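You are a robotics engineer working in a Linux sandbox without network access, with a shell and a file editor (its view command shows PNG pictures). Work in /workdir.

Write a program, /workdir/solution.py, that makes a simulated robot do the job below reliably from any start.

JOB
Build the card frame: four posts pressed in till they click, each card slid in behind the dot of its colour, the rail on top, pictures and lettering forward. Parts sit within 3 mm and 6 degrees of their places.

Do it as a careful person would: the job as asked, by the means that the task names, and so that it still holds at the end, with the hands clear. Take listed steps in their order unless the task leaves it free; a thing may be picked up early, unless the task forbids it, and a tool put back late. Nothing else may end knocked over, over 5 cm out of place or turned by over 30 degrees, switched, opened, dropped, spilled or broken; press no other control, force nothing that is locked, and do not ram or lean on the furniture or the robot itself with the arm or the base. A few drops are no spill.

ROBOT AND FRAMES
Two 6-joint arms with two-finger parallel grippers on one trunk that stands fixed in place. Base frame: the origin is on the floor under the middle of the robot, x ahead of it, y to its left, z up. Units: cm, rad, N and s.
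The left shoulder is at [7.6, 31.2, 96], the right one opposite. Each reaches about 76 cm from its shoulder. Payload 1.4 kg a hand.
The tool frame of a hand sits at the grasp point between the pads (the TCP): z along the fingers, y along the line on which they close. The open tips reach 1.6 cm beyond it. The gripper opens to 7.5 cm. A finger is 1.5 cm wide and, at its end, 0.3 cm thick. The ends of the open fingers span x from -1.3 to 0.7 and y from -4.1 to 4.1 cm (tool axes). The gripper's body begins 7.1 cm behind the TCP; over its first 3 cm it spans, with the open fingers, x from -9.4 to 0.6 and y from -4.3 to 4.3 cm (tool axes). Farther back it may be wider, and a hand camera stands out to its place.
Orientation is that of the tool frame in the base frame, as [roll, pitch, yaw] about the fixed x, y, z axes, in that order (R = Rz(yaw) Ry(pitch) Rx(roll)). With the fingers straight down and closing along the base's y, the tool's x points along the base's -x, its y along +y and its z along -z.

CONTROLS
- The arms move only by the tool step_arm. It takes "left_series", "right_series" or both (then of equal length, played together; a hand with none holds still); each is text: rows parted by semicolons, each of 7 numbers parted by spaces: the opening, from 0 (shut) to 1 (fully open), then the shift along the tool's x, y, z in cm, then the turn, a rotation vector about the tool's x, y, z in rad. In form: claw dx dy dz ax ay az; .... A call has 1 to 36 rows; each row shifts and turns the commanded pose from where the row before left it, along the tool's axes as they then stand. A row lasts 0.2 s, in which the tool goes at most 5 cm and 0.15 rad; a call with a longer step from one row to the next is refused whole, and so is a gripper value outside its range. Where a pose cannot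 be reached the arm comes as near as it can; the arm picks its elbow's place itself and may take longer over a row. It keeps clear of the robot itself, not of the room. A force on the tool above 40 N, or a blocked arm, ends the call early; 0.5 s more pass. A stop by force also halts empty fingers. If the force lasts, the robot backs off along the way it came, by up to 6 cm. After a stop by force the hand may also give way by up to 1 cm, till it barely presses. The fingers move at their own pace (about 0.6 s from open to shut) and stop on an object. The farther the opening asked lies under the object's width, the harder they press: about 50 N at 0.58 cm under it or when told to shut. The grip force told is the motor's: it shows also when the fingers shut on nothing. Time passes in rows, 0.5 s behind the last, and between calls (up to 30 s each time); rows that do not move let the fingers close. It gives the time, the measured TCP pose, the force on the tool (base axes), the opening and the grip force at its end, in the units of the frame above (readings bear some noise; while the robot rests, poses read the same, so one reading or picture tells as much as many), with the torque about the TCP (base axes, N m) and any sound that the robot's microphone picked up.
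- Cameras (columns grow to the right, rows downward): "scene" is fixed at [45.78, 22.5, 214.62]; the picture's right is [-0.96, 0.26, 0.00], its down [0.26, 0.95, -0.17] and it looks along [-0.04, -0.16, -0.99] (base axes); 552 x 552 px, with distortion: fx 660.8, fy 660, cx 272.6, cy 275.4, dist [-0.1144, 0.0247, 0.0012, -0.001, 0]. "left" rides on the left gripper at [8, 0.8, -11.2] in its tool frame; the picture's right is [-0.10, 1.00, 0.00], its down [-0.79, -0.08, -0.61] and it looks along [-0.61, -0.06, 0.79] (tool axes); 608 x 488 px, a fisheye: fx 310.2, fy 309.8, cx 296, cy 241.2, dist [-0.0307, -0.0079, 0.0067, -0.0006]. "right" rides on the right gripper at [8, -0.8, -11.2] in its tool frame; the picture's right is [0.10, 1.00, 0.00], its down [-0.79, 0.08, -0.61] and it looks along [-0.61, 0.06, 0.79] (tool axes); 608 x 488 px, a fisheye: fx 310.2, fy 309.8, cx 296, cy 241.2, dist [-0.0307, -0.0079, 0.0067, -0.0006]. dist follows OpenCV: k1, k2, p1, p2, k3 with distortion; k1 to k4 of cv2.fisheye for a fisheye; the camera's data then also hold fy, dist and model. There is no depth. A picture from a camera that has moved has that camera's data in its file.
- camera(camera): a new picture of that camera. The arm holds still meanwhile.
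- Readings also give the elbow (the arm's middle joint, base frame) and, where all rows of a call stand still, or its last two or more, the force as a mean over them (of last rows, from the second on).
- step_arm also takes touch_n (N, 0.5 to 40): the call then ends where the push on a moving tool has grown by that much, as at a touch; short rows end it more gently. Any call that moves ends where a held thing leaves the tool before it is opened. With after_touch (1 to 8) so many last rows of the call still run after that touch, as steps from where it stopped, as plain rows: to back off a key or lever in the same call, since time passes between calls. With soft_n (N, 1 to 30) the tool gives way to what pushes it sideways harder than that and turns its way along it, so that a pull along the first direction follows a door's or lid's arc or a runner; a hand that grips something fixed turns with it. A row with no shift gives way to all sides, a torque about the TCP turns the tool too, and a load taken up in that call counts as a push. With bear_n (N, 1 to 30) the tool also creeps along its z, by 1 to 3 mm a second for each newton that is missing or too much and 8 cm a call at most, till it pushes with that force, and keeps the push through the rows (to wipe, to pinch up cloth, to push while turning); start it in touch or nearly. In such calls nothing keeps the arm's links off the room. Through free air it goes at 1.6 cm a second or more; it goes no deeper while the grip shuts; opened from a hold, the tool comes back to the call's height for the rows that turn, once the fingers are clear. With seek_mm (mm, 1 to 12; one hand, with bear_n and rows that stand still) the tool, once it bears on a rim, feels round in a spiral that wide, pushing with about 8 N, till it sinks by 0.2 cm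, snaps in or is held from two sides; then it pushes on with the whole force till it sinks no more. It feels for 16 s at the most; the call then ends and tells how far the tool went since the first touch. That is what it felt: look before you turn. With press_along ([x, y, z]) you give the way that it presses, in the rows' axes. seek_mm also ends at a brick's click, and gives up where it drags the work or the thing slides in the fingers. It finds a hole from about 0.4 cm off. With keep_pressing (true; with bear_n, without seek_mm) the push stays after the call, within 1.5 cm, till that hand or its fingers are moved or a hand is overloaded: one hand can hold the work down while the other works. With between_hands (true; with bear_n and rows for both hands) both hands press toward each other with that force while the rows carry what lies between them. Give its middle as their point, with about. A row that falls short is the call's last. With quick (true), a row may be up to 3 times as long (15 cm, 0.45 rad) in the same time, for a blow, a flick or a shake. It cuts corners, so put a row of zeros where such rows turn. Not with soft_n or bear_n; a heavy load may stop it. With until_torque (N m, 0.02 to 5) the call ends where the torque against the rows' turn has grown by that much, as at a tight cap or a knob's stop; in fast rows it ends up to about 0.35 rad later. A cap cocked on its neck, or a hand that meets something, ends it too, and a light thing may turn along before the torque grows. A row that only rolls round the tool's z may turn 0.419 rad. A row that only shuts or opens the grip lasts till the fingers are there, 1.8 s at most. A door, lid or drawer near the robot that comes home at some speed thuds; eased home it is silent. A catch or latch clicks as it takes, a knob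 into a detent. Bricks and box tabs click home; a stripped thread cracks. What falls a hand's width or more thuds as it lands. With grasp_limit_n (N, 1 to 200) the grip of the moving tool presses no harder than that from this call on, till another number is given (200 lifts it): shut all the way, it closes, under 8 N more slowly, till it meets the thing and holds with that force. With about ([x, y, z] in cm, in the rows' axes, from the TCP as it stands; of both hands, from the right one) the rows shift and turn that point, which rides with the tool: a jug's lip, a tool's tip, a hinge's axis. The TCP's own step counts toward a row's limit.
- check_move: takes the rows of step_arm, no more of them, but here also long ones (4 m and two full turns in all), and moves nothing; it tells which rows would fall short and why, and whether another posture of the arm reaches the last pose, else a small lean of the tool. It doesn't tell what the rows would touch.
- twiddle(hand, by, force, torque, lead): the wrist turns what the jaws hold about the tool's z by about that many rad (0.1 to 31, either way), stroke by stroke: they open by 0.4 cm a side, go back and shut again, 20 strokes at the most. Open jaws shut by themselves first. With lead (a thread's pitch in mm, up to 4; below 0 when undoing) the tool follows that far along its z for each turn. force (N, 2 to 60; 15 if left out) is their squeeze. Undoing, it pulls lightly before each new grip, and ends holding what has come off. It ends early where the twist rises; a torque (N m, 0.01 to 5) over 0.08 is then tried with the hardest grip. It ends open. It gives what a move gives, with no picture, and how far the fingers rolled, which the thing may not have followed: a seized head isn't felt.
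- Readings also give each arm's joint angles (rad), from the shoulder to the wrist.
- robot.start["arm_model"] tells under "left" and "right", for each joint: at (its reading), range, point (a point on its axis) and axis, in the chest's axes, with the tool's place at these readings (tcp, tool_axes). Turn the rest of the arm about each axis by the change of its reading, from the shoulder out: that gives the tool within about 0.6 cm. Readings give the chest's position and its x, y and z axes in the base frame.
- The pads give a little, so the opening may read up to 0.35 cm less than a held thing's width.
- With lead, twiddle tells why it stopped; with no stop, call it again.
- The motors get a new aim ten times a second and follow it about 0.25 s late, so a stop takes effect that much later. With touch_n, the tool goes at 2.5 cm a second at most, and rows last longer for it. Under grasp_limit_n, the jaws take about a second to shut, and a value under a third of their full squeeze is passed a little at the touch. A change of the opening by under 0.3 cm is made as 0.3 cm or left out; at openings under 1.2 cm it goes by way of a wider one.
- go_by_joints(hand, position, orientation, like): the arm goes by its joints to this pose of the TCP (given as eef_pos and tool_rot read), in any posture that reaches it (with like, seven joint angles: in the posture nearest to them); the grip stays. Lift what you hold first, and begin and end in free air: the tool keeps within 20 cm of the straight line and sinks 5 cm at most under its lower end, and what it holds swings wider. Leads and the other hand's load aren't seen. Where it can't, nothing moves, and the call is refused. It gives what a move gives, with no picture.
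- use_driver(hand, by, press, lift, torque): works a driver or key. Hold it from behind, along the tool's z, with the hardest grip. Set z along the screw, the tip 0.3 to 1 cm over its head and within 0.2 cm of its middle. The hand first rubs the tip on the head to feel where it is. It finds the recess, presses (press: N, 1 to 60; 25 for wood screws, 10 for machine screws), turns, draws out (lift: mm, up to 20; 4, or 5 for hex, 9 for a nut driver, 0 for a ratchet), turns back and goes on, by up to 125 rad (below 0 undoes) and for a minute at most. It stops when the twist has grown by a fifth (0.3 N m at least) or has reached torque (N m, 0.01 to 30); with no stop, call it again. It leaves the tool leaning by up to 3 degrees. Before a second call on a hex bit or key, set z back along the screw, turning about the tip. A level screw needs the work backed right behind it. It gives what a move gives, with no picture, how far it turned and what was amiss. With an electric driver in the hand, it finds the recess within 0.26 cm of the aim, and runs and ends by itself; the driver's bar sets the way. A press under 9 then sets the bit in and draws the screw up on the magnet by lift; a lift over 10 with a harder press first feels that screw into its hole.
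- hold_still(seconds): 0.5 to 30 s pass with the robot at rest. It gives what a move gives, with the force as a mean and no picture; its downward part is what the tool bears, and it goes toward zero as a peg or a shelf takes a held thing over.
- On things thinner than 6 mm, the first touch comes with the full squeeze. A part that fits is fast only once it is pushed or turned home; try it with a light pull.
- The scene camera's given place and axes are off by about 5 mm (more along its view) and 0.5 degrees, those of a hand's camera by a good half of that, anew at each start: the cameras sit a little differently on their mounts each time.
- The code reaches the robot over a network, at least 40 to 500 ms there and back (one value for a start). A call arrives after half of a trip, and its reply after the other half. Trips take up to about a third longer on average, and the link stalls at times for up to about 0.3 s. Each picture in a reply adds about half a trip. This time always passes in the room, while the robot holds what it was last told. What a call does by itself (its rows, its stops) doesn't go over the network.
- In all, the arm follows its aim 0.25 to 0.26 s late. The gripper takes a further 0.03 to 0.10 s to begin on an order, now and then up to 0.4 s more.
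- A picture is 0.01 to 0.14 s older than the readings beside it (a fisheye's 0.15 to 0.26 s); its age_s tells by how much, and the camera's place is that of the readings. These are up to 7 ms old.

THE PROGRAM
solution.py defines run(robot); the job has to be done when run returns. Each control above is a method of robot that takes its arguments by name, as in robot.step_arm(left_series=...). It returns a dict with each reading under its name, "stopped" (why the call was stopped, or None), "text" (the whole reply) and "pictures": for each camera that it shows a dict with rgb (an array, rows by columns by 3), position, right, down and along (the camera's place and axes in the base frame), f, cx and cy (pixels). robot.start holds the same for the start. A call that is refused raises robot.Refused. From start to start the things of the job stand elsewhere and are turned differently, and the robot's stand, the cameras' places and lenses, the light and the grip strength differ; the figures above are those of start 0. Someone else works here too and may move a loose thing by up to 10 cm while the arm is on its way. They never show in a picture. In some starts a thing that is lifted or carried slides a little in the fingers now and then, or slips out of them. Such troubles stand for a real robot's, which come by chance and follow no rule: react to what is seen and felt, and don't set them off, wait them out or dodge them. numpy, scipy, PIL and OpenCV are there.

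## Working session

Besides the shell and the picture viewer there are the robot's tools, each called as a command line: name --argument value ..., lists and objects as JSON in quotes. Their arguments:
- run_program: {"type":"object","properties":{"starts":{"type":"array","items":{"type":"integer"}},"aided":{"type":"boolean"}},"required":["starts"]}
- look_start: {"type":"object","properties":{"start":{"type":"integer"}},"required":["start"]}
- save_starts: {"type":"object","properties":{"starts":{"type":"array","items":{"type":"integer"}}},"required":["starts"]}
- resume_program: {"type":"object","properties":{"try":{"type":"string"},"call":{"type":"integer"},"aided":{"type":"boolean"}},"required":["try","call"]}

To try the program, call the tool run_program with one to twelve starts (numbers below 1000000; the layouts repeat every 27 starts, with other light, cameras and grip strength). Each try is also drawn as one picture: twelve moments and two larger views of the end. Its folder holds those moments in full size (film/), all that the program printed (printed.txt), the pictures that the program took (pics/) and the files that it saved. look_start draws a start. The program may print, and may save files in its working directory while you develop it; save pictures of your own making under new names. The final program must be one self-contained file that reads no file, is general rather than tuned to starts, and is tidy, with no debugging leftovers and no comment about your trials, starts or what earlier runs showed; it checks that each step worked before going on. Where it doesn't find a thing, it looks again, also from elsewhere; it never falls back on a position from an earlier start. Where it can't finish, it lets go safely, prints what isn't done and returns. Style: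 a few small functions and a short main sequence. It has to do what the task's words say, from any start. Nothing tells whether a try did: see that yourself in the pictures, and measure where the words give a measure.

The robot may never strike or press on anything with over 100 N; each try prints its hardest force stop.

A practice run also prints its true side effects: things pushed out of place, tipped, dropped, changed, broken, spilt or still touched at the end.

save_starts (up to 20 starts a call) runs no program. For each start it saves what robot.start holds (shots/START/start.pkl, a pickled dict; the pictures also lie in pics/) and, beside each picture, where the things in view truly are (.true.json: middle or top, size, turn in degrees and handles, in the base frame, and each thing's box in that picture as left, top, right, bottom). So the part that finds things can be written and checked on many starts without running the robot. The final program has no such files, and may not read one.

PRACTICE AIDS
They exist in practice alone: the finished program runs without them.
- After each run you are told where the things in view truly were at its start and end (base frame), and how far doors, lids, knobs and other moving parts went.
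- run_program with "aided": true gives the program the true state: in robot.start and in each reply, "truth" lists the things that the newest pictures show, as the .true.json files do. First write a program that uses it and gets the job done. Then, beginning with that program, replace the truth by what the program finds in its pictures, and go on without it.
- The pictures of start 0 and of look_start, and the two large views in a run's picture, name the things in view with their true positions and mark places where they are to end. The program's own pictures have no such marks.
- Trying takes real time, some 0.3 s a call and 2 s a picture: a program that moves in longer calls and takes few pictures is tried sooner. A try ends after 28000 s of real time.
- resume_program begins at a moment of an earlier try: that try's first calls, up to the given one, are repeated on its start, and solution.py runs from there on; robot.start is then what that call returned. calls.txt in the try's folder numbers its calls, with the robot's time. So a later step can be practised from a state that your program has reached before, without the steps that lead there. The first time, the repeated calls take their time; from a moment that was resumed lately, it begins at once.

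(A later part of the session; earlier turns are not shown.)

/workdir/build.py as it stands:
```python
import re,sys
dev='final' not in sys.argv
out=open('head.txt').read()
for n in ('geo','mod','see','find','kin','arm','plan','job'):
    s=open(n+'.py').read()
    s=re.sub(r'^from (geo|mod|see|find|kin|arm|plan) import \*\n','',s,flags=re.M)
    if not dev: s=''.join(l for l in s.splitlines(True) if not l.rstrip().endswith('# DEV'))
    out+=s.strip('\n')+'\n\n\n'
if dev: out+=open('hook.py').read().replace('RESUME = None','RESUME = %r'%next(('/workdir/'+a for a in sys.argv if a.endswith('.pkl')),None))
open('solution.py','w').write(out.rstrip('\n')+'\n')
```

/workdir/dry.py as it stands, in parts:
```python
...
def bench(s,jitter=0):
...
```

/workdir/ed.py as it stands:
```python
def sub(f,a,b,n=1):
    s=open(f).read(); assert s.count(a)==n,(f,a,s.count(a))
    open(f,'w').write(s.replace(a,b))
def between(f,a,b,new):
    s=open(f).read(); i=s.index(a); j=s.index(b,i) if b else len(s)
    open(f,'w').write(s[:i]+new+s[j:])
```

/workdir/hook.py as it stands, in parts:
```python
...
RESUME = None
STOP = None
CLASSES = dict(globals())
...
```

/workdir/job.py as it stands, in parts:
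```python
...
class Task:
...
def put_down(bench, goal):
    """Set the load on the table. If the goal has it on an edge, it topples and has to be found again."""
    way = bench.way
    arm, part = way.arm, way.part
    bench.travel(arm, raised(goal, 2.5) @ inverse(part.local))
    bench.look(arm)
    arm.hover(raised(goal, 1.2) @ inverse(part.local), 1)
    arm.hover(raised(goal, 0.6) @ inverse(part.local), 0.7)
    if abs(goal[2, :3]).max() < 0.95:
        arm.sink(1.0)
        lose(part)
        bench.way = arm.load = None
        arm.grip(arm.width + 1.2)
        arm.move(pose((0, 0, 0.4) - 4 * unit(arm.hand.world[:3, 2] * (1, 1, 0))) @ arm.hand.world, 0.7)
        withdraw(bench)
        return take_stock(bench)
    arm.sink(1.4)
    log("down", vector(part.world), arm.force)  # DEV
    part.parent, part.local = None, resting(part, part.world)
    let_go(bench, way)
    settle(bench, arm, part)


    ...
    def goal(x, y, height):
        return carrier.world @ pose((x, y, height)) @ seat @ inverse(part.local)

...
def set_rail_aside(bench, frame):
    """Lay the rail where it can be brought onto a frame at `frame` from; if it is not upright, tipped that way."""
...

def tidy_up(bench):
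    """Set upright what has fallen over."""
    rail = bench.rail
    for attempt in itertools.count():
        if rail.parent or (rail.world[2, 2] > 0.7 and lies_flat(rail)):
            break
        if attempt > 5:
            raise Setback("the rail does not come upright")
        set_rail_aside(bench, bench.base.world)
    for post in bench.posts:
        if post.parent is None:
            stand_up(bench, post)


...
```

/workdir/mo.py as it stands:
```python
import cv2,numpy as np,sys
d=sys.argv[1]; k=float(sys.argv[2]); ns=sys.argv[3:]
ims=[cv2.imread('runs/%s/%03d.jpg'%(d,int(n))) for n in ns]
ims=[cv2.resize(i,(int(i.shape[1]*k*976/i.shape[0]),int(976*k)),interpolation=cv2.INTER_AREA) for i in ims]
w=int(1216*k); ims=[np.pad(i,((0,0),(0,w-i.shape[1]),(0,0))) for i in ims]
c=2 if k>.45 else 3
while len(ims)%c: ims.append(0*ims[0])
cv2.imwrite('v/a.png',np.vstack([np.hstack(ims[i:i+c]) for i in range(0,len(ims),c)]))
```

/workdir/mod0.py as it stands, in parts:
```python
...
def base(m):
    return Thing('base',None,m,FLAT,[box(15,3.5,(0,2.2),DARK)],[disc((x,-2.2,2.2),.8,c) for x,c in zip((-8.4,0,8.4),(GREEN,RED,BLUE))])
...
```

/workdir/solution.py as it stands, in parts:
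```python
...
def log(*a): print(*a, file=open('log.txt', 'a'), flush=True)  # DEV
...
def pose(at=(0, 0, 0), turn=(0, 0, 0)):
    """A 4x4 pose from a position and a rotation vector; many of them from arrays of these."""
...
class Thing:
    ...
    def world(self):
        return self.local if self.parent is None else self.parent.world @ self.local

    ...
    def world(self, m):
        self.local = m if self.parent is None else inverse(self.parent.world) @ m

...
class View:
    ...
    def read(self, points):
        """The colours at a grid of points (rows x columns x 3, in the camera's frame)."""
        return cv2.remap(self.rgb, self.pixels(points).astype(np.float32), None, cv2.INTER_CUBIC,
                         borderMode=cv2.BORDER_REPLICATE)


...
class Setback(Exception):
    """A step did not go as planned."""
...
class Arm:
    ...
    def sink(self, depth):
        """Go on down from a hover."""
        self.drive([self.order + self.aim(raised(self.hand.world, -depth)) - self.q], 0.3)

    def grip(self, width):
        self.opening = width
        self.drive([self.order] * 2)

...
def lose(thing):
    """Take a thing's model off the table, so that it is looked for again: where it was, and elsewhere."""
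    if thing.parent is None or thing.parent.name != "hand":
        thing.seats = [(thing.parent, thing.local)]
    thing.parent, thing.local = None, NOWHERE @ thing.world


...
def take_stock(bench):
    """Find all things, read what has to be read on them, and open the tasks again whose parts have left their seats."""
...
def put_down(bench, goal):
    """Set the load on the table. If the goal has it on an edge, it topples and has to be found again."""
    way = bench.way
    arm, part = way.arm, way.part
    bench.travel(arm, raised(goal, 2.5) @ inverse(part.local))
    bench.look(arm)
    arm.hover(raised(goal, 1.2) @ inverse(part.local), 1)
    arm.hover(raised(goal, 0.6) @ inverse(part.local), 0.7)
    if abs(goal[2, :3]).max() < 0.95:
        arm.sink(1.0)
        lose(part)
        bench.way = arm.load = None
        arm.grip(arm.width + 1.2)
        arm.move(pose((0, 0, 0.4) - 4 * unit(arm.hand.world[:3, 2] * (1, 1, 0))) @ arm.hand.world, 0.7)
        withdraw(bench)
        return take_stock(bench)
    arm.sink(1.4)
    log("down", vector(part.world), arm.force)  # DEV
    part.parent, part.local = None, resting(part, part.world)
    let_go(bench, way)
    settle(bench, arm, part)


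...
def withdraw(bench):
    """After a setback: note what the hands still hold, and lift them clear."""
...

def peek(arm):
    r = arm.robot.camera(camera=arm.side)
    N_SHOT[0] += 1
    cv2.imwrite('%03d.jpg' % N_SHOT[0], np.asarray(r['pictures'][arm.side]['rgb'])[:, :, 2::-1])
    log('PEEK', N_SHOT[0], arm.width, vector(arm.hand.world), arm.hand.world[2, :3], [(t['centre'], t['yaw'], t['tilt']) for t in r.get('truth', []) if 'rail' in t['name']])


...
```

```bash
cd /workdir && grep -E "^(find|plate|ASIDE|SETBACK|TRUTH|hold|width)" runs/042_start80/log.txt | sed -E "s/^TRUTH.*\('rail', ([^)]*)\).*/TRUTH rail \1/" | cut -c1-200 | head -50
```

```text
TRUTH rail 43.1, -9.6, 75.8, -96.0, 180
find rail [0.99 0.99 0.72 0.72 0.68 0.68]
plate -1 49 42 0.1950901 0.18516962
ASIDE rail 1000 [ 48.44  42.51  77.41 100.6   51.42  36.01] 74.486111377544 52.71322298677361 left [  -4.      0.     -0.75  -31.26    0.   -177.27]
SETBACK the rail is not where it was
TRUTH rail 43.1, -9.6, 75.8, -96.0, 180
find rail [0.99 0.99 0.99 0.72 0.72 0.69]
plate -1 0 0 nan nan
plate 1 49 42 0.24774861 0.23986448
ASIDE rail 998 [ 48.46  40.01  77.41 103.77  42.07  29.46] 74.49687470590737 52.22106354575273 left [  -4.      0.     -0.75  -31.26    0.   -177.27]
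width 2.36
hold 0.29 0.53 26 SLID [ 0.23 -0.01  0.4  -0.05  6.82 -0.05]
TRUTH rail 50.5, 38.0, 75.8, 45.0, 180
find rail [0.9  0.9  0.68 0.64 0.64 0.59]
plate -1 0 0 nan nan
plate 1 49 42 0.33646876 0.14340092
ASIDE rail 1190 [ 46.95  37.48  77.41 103.47  43.02  30.12] 61.07295547565287 51.7455311540727 left [  0.    -0.    -0.75  23.49   0.   178.46]
width 2.3
TRUTH rail 49.2, 35.2, 75.8, 47.0, 180
find rail [0.92 0.92 0.68 0.68 0.64 0.64]
plate -1 0 0 nan nan
plate 1 49 42 0.3133512 0.13754456
ASIDE rail 1114 [ 48.45  37.47  77.41 105.63  35.33  24.74] 63.341245308259886 51.84051383310555 left [  0.    -0.    -0.75  31.26   0.   177.27]
width 2.32
hold 0.49 0.64 6
TRUTH rail 49.4, 35.5, 76.5, 39.0, 133
find rail [0.83 0.79 0.79 0.68 0.66 0.66]
plate -1 49 42 0.2080237 0.20496169
SETBACK xx
```

```bash
cd /workdir && grep -E "^look" runs/042_start80/log.txt | cut -c1-120 | tail -16; python3 - <<'EOF'
s=open('/workdir/solution.py').read()
s=s.replace("""        arm.sink(1.0)
        lose(part)""","""        peek(arm)
        arm.sink(1.0)
        peek(arm)
        lose(part)""").replace("""        arm.grip(arm.width + 1.2)
""","""        arm.grip(arm.width + 1.2)
        peek(arm)
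""").replace("""        withdraw(bench)
        return take_stock(bench)""","""        peek(arm)
        raise Setback('xx')""")
open('/workdir/solution.py','w').write(s)
EOF
ls runs/042_start80/*.pkl | grep state
```

```text
look 13 None t0 0.87 1342
look 14 l t221 0.85 1164 jump [-0.08  0.    0.18  0.08 -0.    0.06]
look 15 l t223 0.85 1082 jump [ 0.04  0.04  0.   -0.02 -0.02 -0.04]
look 16 l t231 0.94 123 rail 0.98 97 s0.98 jump [ 0.02 -0.31  0.12  0.41 -0.07  0.12]
look 17 l t236 0.97 98 rail 0.97 98 s0.96 jump [ 0.17 -0.06 -0.05  0.12  0.11 -0.07]
look 18 l t242 0.95 81 jump [ 0.08 -0.09 -0.01 -0.36 -0.27  0.05]
look 19 l t250 0.83 203 rail 0.79 81 s0.77 jump [ 0.01  0.38 -0.38 -0.62 -0.68 -1.07]
look 20 None t0 0.88 1328
look 21 l t270 0.85 1119 jump [-0.02 -0.04  0.03 -0.03 -0.1  -0.13]
look 22 l t272 0.85 1042 jump [0.01 0.   0.09 0.2  0.09 0.14]
look 23 l t280 0.90 147 rail 0.96 96 s0.96 jump [-0.09  0.05  0.04 -0.1   0.24  0.05]
look 24 l t283 0.93 140 rail 0.98 97 s0.98 jump [ 0.01  0.06  0.02 -0.47 -0.84  0.03]
look 25 l t289 0.93 124 jump [-0.19 -0.16  0.   -0.43 -0.56  0.05]
look 26 l t296 0.78 192 rail 0.72 84 s0.66 jump [ 0.16  0.11 -0.03 -0.09 -0.23 -0.21]
look 27 None t0 0.85 1245
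look 28 l t317 0.81 1073 jump [-0.05  0.07 -0.17 -0.31  0.03  0.03]
runs/042_start80/state_128.pkl
runs/042_start80/state_147.pkl
runs/042_start80/state_161.pkl
runs/042_start80/state_317.pkl
```

resume_program --try "038_start80" --call 54 --aided true

```text
start 80: the program ran to its end; ended at 215 s after 44 calls; force stops 0; side effects: none; picture: runs/043_start80/film.png
truly, at the start (base frame, cm): frame base middle [53.3, -9.5, 76.1], turned -75.0 degrees; prize card middle [54.9, -36.5, 81.1], turned -81.0 degrees; prize card middle [48.6, -35.2, 81.1], turned -81.0 degrees; prize card middle [43.1, -38.5, 81.1], turned -81.0 degrees; frame rail middle [38.1, -10.6, 75.8], turned -93.0 degrees; grooved post middle [45.0, 24.2, 82.4], turned -118.0 degrees; grooved post middle [53.8, 19.5, 82.4], turned -118.0 degrees; grooved post middle [42.4, 19.2, 82.4], turned -118.0 degrees; grooved post middle [51.2, 14.6, 82.4], turned -118.0 degrees; card holder middle [48.8, -36.3, 76.3], turned -81.0 degrees; block battery middle [63.5, -23.5, 75.8], turned -90.0 degrees; plastic drawer tag middle [62.0, -33.0, 75.3], turned -90.0 degrees; battery tester test button middle [67.7, -14.0, 77.8], slid to -0.0 (shut 0.0, open 0.3); tag printer clear button middle [67.4, -33.2, 78.8], slid to -0.0 (shut 0.0, open 0.3); block battery middle [68.5, -23.5, 75.8], turned -90.0 degrees; plastic drawer tag middle [62.0, -41.0, 75.3], turned -90.0 degrees
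truly, at the end (base frame, cm): frame base middle [53.3, -9.5, 76.1], turned -75.0 degrees; prize card middle [54.9, -36.5, 81.1], turned -81.0 degrees; prize card middle [48.6, -35.2, 81.1], turned -81.0 degrees; prize card middle [43.1, -38.5, 81.1], turned -81.0 degrees; frame rail middle [48.6, 39.4, 76.2], turned 43.0 degrees; grooved post middle [45.0, 24.2, 82.4], turned -118.0 degrees; grooved post middle [53.8, 19.5, 82.4], turned -118.0 degrees; grooved post middle [52.2, -5.5, 82.5], turned 105.0 degrees; grooved post middle [51.2, 14.6, 82.4], turned -118.0 degrees; post holder middle [48.1, 19.4, 76.1], turned -118.0 degrees; sponge middle [66.5, 33.0, 76.5]; transfer coaster middle [66.5, 48.0, 76.0], turned -3.0 degrees; transfer coaster middle [66.5, 48.0, 75.3], turned 3.0 degrees; cased trading card middle [66.0, 21.0, 75.3], turned -91.0 degrees; paint mixer run button middle [70.2, 59.5, 79.3], slid to -0.0 (shut 0.0, open 0.3); cased trading card middle [66.0, 12.5, 75.3], turned -90.0 degrees
truly, parts that move: battery tester test button slides from 0 (shut) to 3 (open) mm: -0 at the start, -0 to -0 on the way, -0 at the end; tag printer clear button slides from 0 (shut) to 3 (open) mm: -0 at the start, -0 to -0 on the way, -0 at the end; paint mixer run button slides from 0 (shut) to 3 (open) mm: -0 at the start, -0 to -0 on the way, -0 at the end
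Setback: the rail is not where it was
Setback: xx
```

```bash
cd /workdir && grep -E "^(PEEK|ASIDE|SETBACK|hold|width)" runs/043_start80/log.txt | cut -c1-220
```

```text
ASIDE rail 1000 [ 48.41  42.48  77.41 100.6   51.42  36.  ] 74.5267548971075 52.70704711751188 left [ -4.    -0.    -0.75  31.26   0.   177.27]
SETBACK the rail is not where it was
ASIDE rail 1002 [ 48.43  40.    77.41 103.76  42.1   29.48] 74.50029953497504 52.22415946654589 left [  -4.      0.     -0.75  -31.26    0.   -177.27]
width 2.32
PEEK 13 2.32 [ 45.04  37.78  78.21 -59.3  105.73 -69.9 ] [-0.11 -0.94 -0.32] [([49.3, 38.9, 77.7], 45.0, 110)]
PEEK 14 2.32 [ 45.05  37.8   77.3  -59.39 105.74 -69.98] [-0.11 -0.94 -0.33] [([49.3, 38.9, 76.8], 45.0, 110)]
PEEK 15 3.53 [ 45.1   37.77  77.49 -58.79 105.43 -70.25] [-0.12 -0.94 -0.32] [([49.4, 38.8, 76.5], 44.0, 116)]
PEEK 16 3.53 [ 41.58  39.35  78.3  -58.01 105.19 -69.7 ] [-0.13 -0.94 -0.31] [([48.6, 39.4, 76.2], 43.0, 90)]
SETBACK xx
```

```bash
cd /workdir && python3 mo.py 042_start80 .55 26 27 28 24
```

```text
(no output)
```

View /workdir/v/a.png

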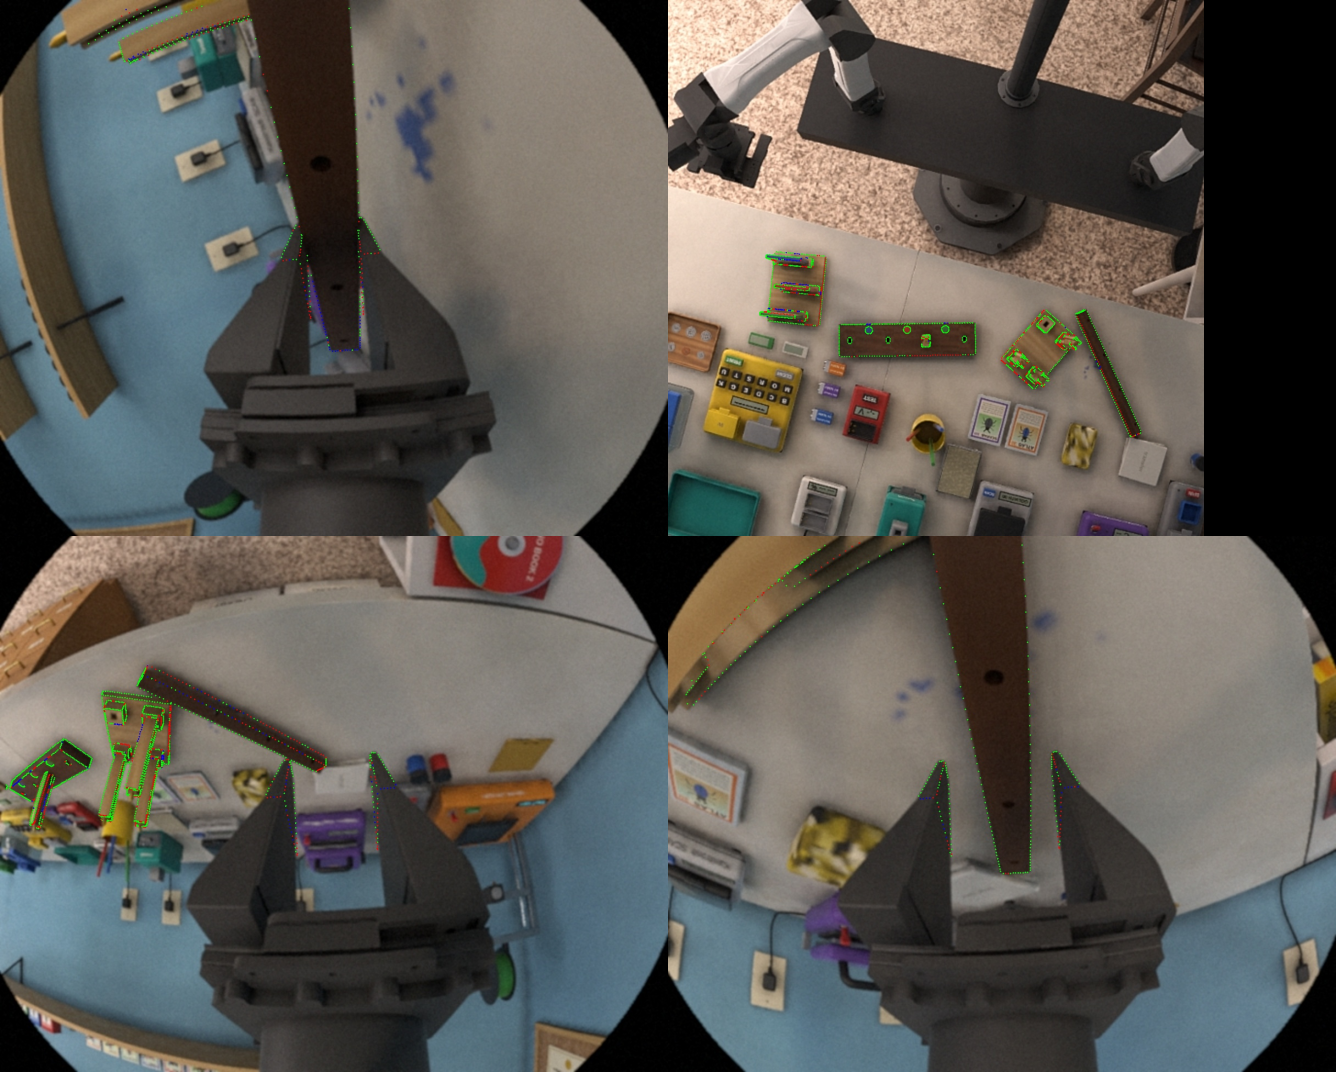

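```bash
cd /workdir && cat > e9.py <<'EOF'
from ed import *
sub('job.py','''    if abs(goal[2, :3]).max() < 0.95:
        arm.sink(1.0)
''','''    arm.sink(1.5)
    if abs(goal[2, :3]).max() < 0.95:
''')
sub('job.py','''    arm.sink(1.4)
    log("down"''','''    log("down"''')
EOF
python3 e9.py; python3 build.py runs/038_start80/state_114.pkl; sed -i 's/^STOP = None/STOP = "xx"/' solution.py
python3 - <<'EOF'
s=open('/workdir/solution.py').read()
s=s.replace("        tidy_up(bench)\n","""        tidy_up(bench)
        for k in range(2):
            r = bench.rail
            import builtins
            log("AGAIN")
            real = r.local
            # pretend it is upside down to roll it twice more, which leaves it truly upside down
            r.local = r.local @ pose(r.middle, (180, 0, 0)) @ pose(-r.middle)
            set_rail_aside(bench, bench.base.world)
        raise Setback('xx')
""").replace("""        arm.grip(arm.width + 1.2)
""","""        peek(arm)
        arm.grip(arm.width + 1.2)
        peek(arm)
""").replace("""        withdraw(bench)
        return take_stock(bench)""","""        peek(arm)
        withdraw(bench)
        return take_stock(bench)""").replace("""            real = r.local
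""","""            if abs(r.world[2, 2]) < 0.7: set_rail_aside(bench, bench.base.world)
""")
open('/workdir/solution.py','w').write(s)
EOF
```

```text
(no output)
```

resume_program --try "038_start80" --call 54 --aided true

```text
start 80: the program ran to its end; ended at 445 s after 158 calls; force stops 0; side effects: none; picture: runs/044_start80/film.png
truly, at the start (base frame, cm): frame base middle [53.3, -9.5, 76.1], turned -75.0 degrees; prize card middle [54.9, -36.5, 81.1], turned -81.0 degrees; prize card middle [48.6, -35.2, 81.1], turned -81.0 degrees; prize card middle [43.1, -38.5, 81.1], turned -81.0 degrees; frame rail middle [38.1, -10.6, 75.8], turned -93.0 degrees; grooved post middle [45.0, 24.2, 82.4], turned -118.0 degrees; grooved post middle [53.8, 19.5, 82.4], turned -118.0 degrees; grooved post middle [42.4, 19.2, 82.4], turned -118.0 degrees; grooved post middle [51.2, 14.6, 82.4], turned -118.0 degrees; card holder middle [48.8, -36.3, 76.3], turned -81.0 degrees; block battery middle [63.5, -23.5, 75.8], turned -90.0 degrees; plastic drawer tag middle [62.0, -33.0, 75.3], turned -90.0 degrees; battery tester test button middle [67.7, -14.0, 77.8], slid to -0.0 (shut 0.0, open 0.3); tag printer clear button middle [67.4, -33.2, 78.8], slid to -0.0 (shut 0.0, open 0.3); block battery middle [68.5, -23.5, 75.8], turned -90.0 degrees; plastic drawer tag middle [62.0, -41.0, 75.3], turned -90.0 degrees
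truly, at the end (base frame, cm): frame base middle [53.3, -9.5, 76.1], turned -75.0 degrees; prize card middle [54.9, -36.5, 81.1], turned -81.0 degrees; prize card middle [48.6, -35.2, 81.1], turned -81.0 degrees; prize card middle [43.1, -38.5, 81.1], turned -81.0 degrees; frame rail middle [46.0, 37.2, 76.2], turned 54.0 degrees; grooved post middle [45.0, 24.2, 82.4], turned -118.0 degrees; grooved post middle [53.8, 19.5, 82.4], turned -118.0 degrees; grooved post middle [52.2, -5.5, 82.5], turned 105.0 degrees; grooved post middle [51.2, 14.6, 82.4], turned -118.0 degrees; card holder middle [48.8, -36.3, 76.3], turned -81.0 degrees; post holder middle [48.1, 19.4, 76.1], turned -118.0 degrees; transfer coaster middle [66.5, 48.0, 76.0], turned -3.0 degrees; transfer coaster middle [66.5, 48.0, 75.3], turned 3.0 degrees
truly, parts that move: battery tester test button slides from 0 (shut) to 3 (open) mm: -0 at the start, -0 to -0 on the way, -0 at the end; tag printer clear button slides from 0 (shut) to 3 (open) mm: -0 at the start, -0 to -0 on the way, -0 at the end; paint mixer run button slides from 0 (shut) to 3 (open) mm: -0 at the start, -0 to -0 on the way, -0 at the end; mixer cup turns from 0 (shut) to 360 (open) degrees: 0 at the start, 0 to 0 on the way, 0 at the end; paint mixer battery cover turns from 0 (shut) to 110 (open) degrees: -0 at the start, -0 to -0 on the way, -0 at the end
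Setback: the rail is not where it was
Setback: the left arm was stopped (stopped in row 4 (left hand): the held thing left the tool; the commanded pose is now the measured one)
Setback: xx
```

```bash
cd /workdir && grep -E "^(PEEK|ASIDE|SETBACK|hold|AGAIN)" runs/044_start80/log.txt | sed -E 's/^(PEEK [0-9]+ [0-9.]+).*\] \[\(/\1 /' | cut -c1-120
```

```text
ASIDE rail 1002 [ 48.44  42.51  77.41 100.6   51.42  36.01] 74.50861386519314 52.72410181301663 left [  -4.      0.     
SETBACK the rail is not where it was
ASIDE rail 1002 [ 48.45  39.99  77.41 103.75  42.13  29.5 ] 74.52330053061497 52.20738707954995 left [  -4.      0.     
SETBACK the left arm was stopped (stopped in row 4 (left hand): the held thing left the tool; the commanded pose is now 
ASIDE rail 1042 [ 46.31  54.43  76.44 -35.7   15.98 -46.4 ] 33.755180590118435 56.951629310573296 left [ -2.    -1.5    
PEEK 19 1.64 [47.1, 54.0, 76.5], -48.0, 38)]
PEEK 20 2.83 [47.0, 53.9, 76.4], -48.0, 32)]
PEEK 21 2.83 [46.3, 53.4, 75.8], -48.0, 0)]
AGAIN
ASIDE rail 980 [43.96 37.51 77.41 97.56 58.89 41.23] 63.41306572232907 51.807661913910884 left [  -2.      0.     -0.75 
PEEK 35 2.32 [44.9, 37.0, 76.4], 63.0, 70)]
PEEK 36 3.51 [45.1, 36.9, 76.5], 63.0, 64)]
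PEEK 37 3.51 [44.1, 37.4, 76.2], 63.0, 90)]
AGAIN
ASIDE rail 1080 [ 47.92  56.82  76.44 -36.64  12.31 -35.75] 31.732127073088186 55.687241420036145 left [ -2.    -1.5    
PEEK 45 1.64 [48.2, 56.7, 76.7], -37.0, 37)]
PEEK 46 2.83 [48.2, 56.6, 76.3], -37.0, 29)]
PEEK 47 2.83 [47.7, 56.1, 75.8], -37.0, 0)]
ASIDE rail 1012 [ 45.51  37.51  77.41 101.    50.35  35.26] 63.07295547565287 51.73812391853655 left [  -2.      0.     
PEEK 55 2.3 [46.5, 36.8, 76.4], 54.0, 71)]
PEEK 56 3.49 [46.6, 36.8, 76.4], 54.0, 69)]
PEEK 57 3.51 [46.0, 37.2, 76.2], 54.0, 90)]
SETBACK xx
```

```bash
cd /workdir && python3 build.py && mkdir -p old8 && cp geo.py mod.py see.py find.py kin.py arm.py plan.py job.py old8/ && df -h . | tail -1 && du -sh runs
```

```text
/dev/vda        252G   13G   69G  16% /
11G	runs
```

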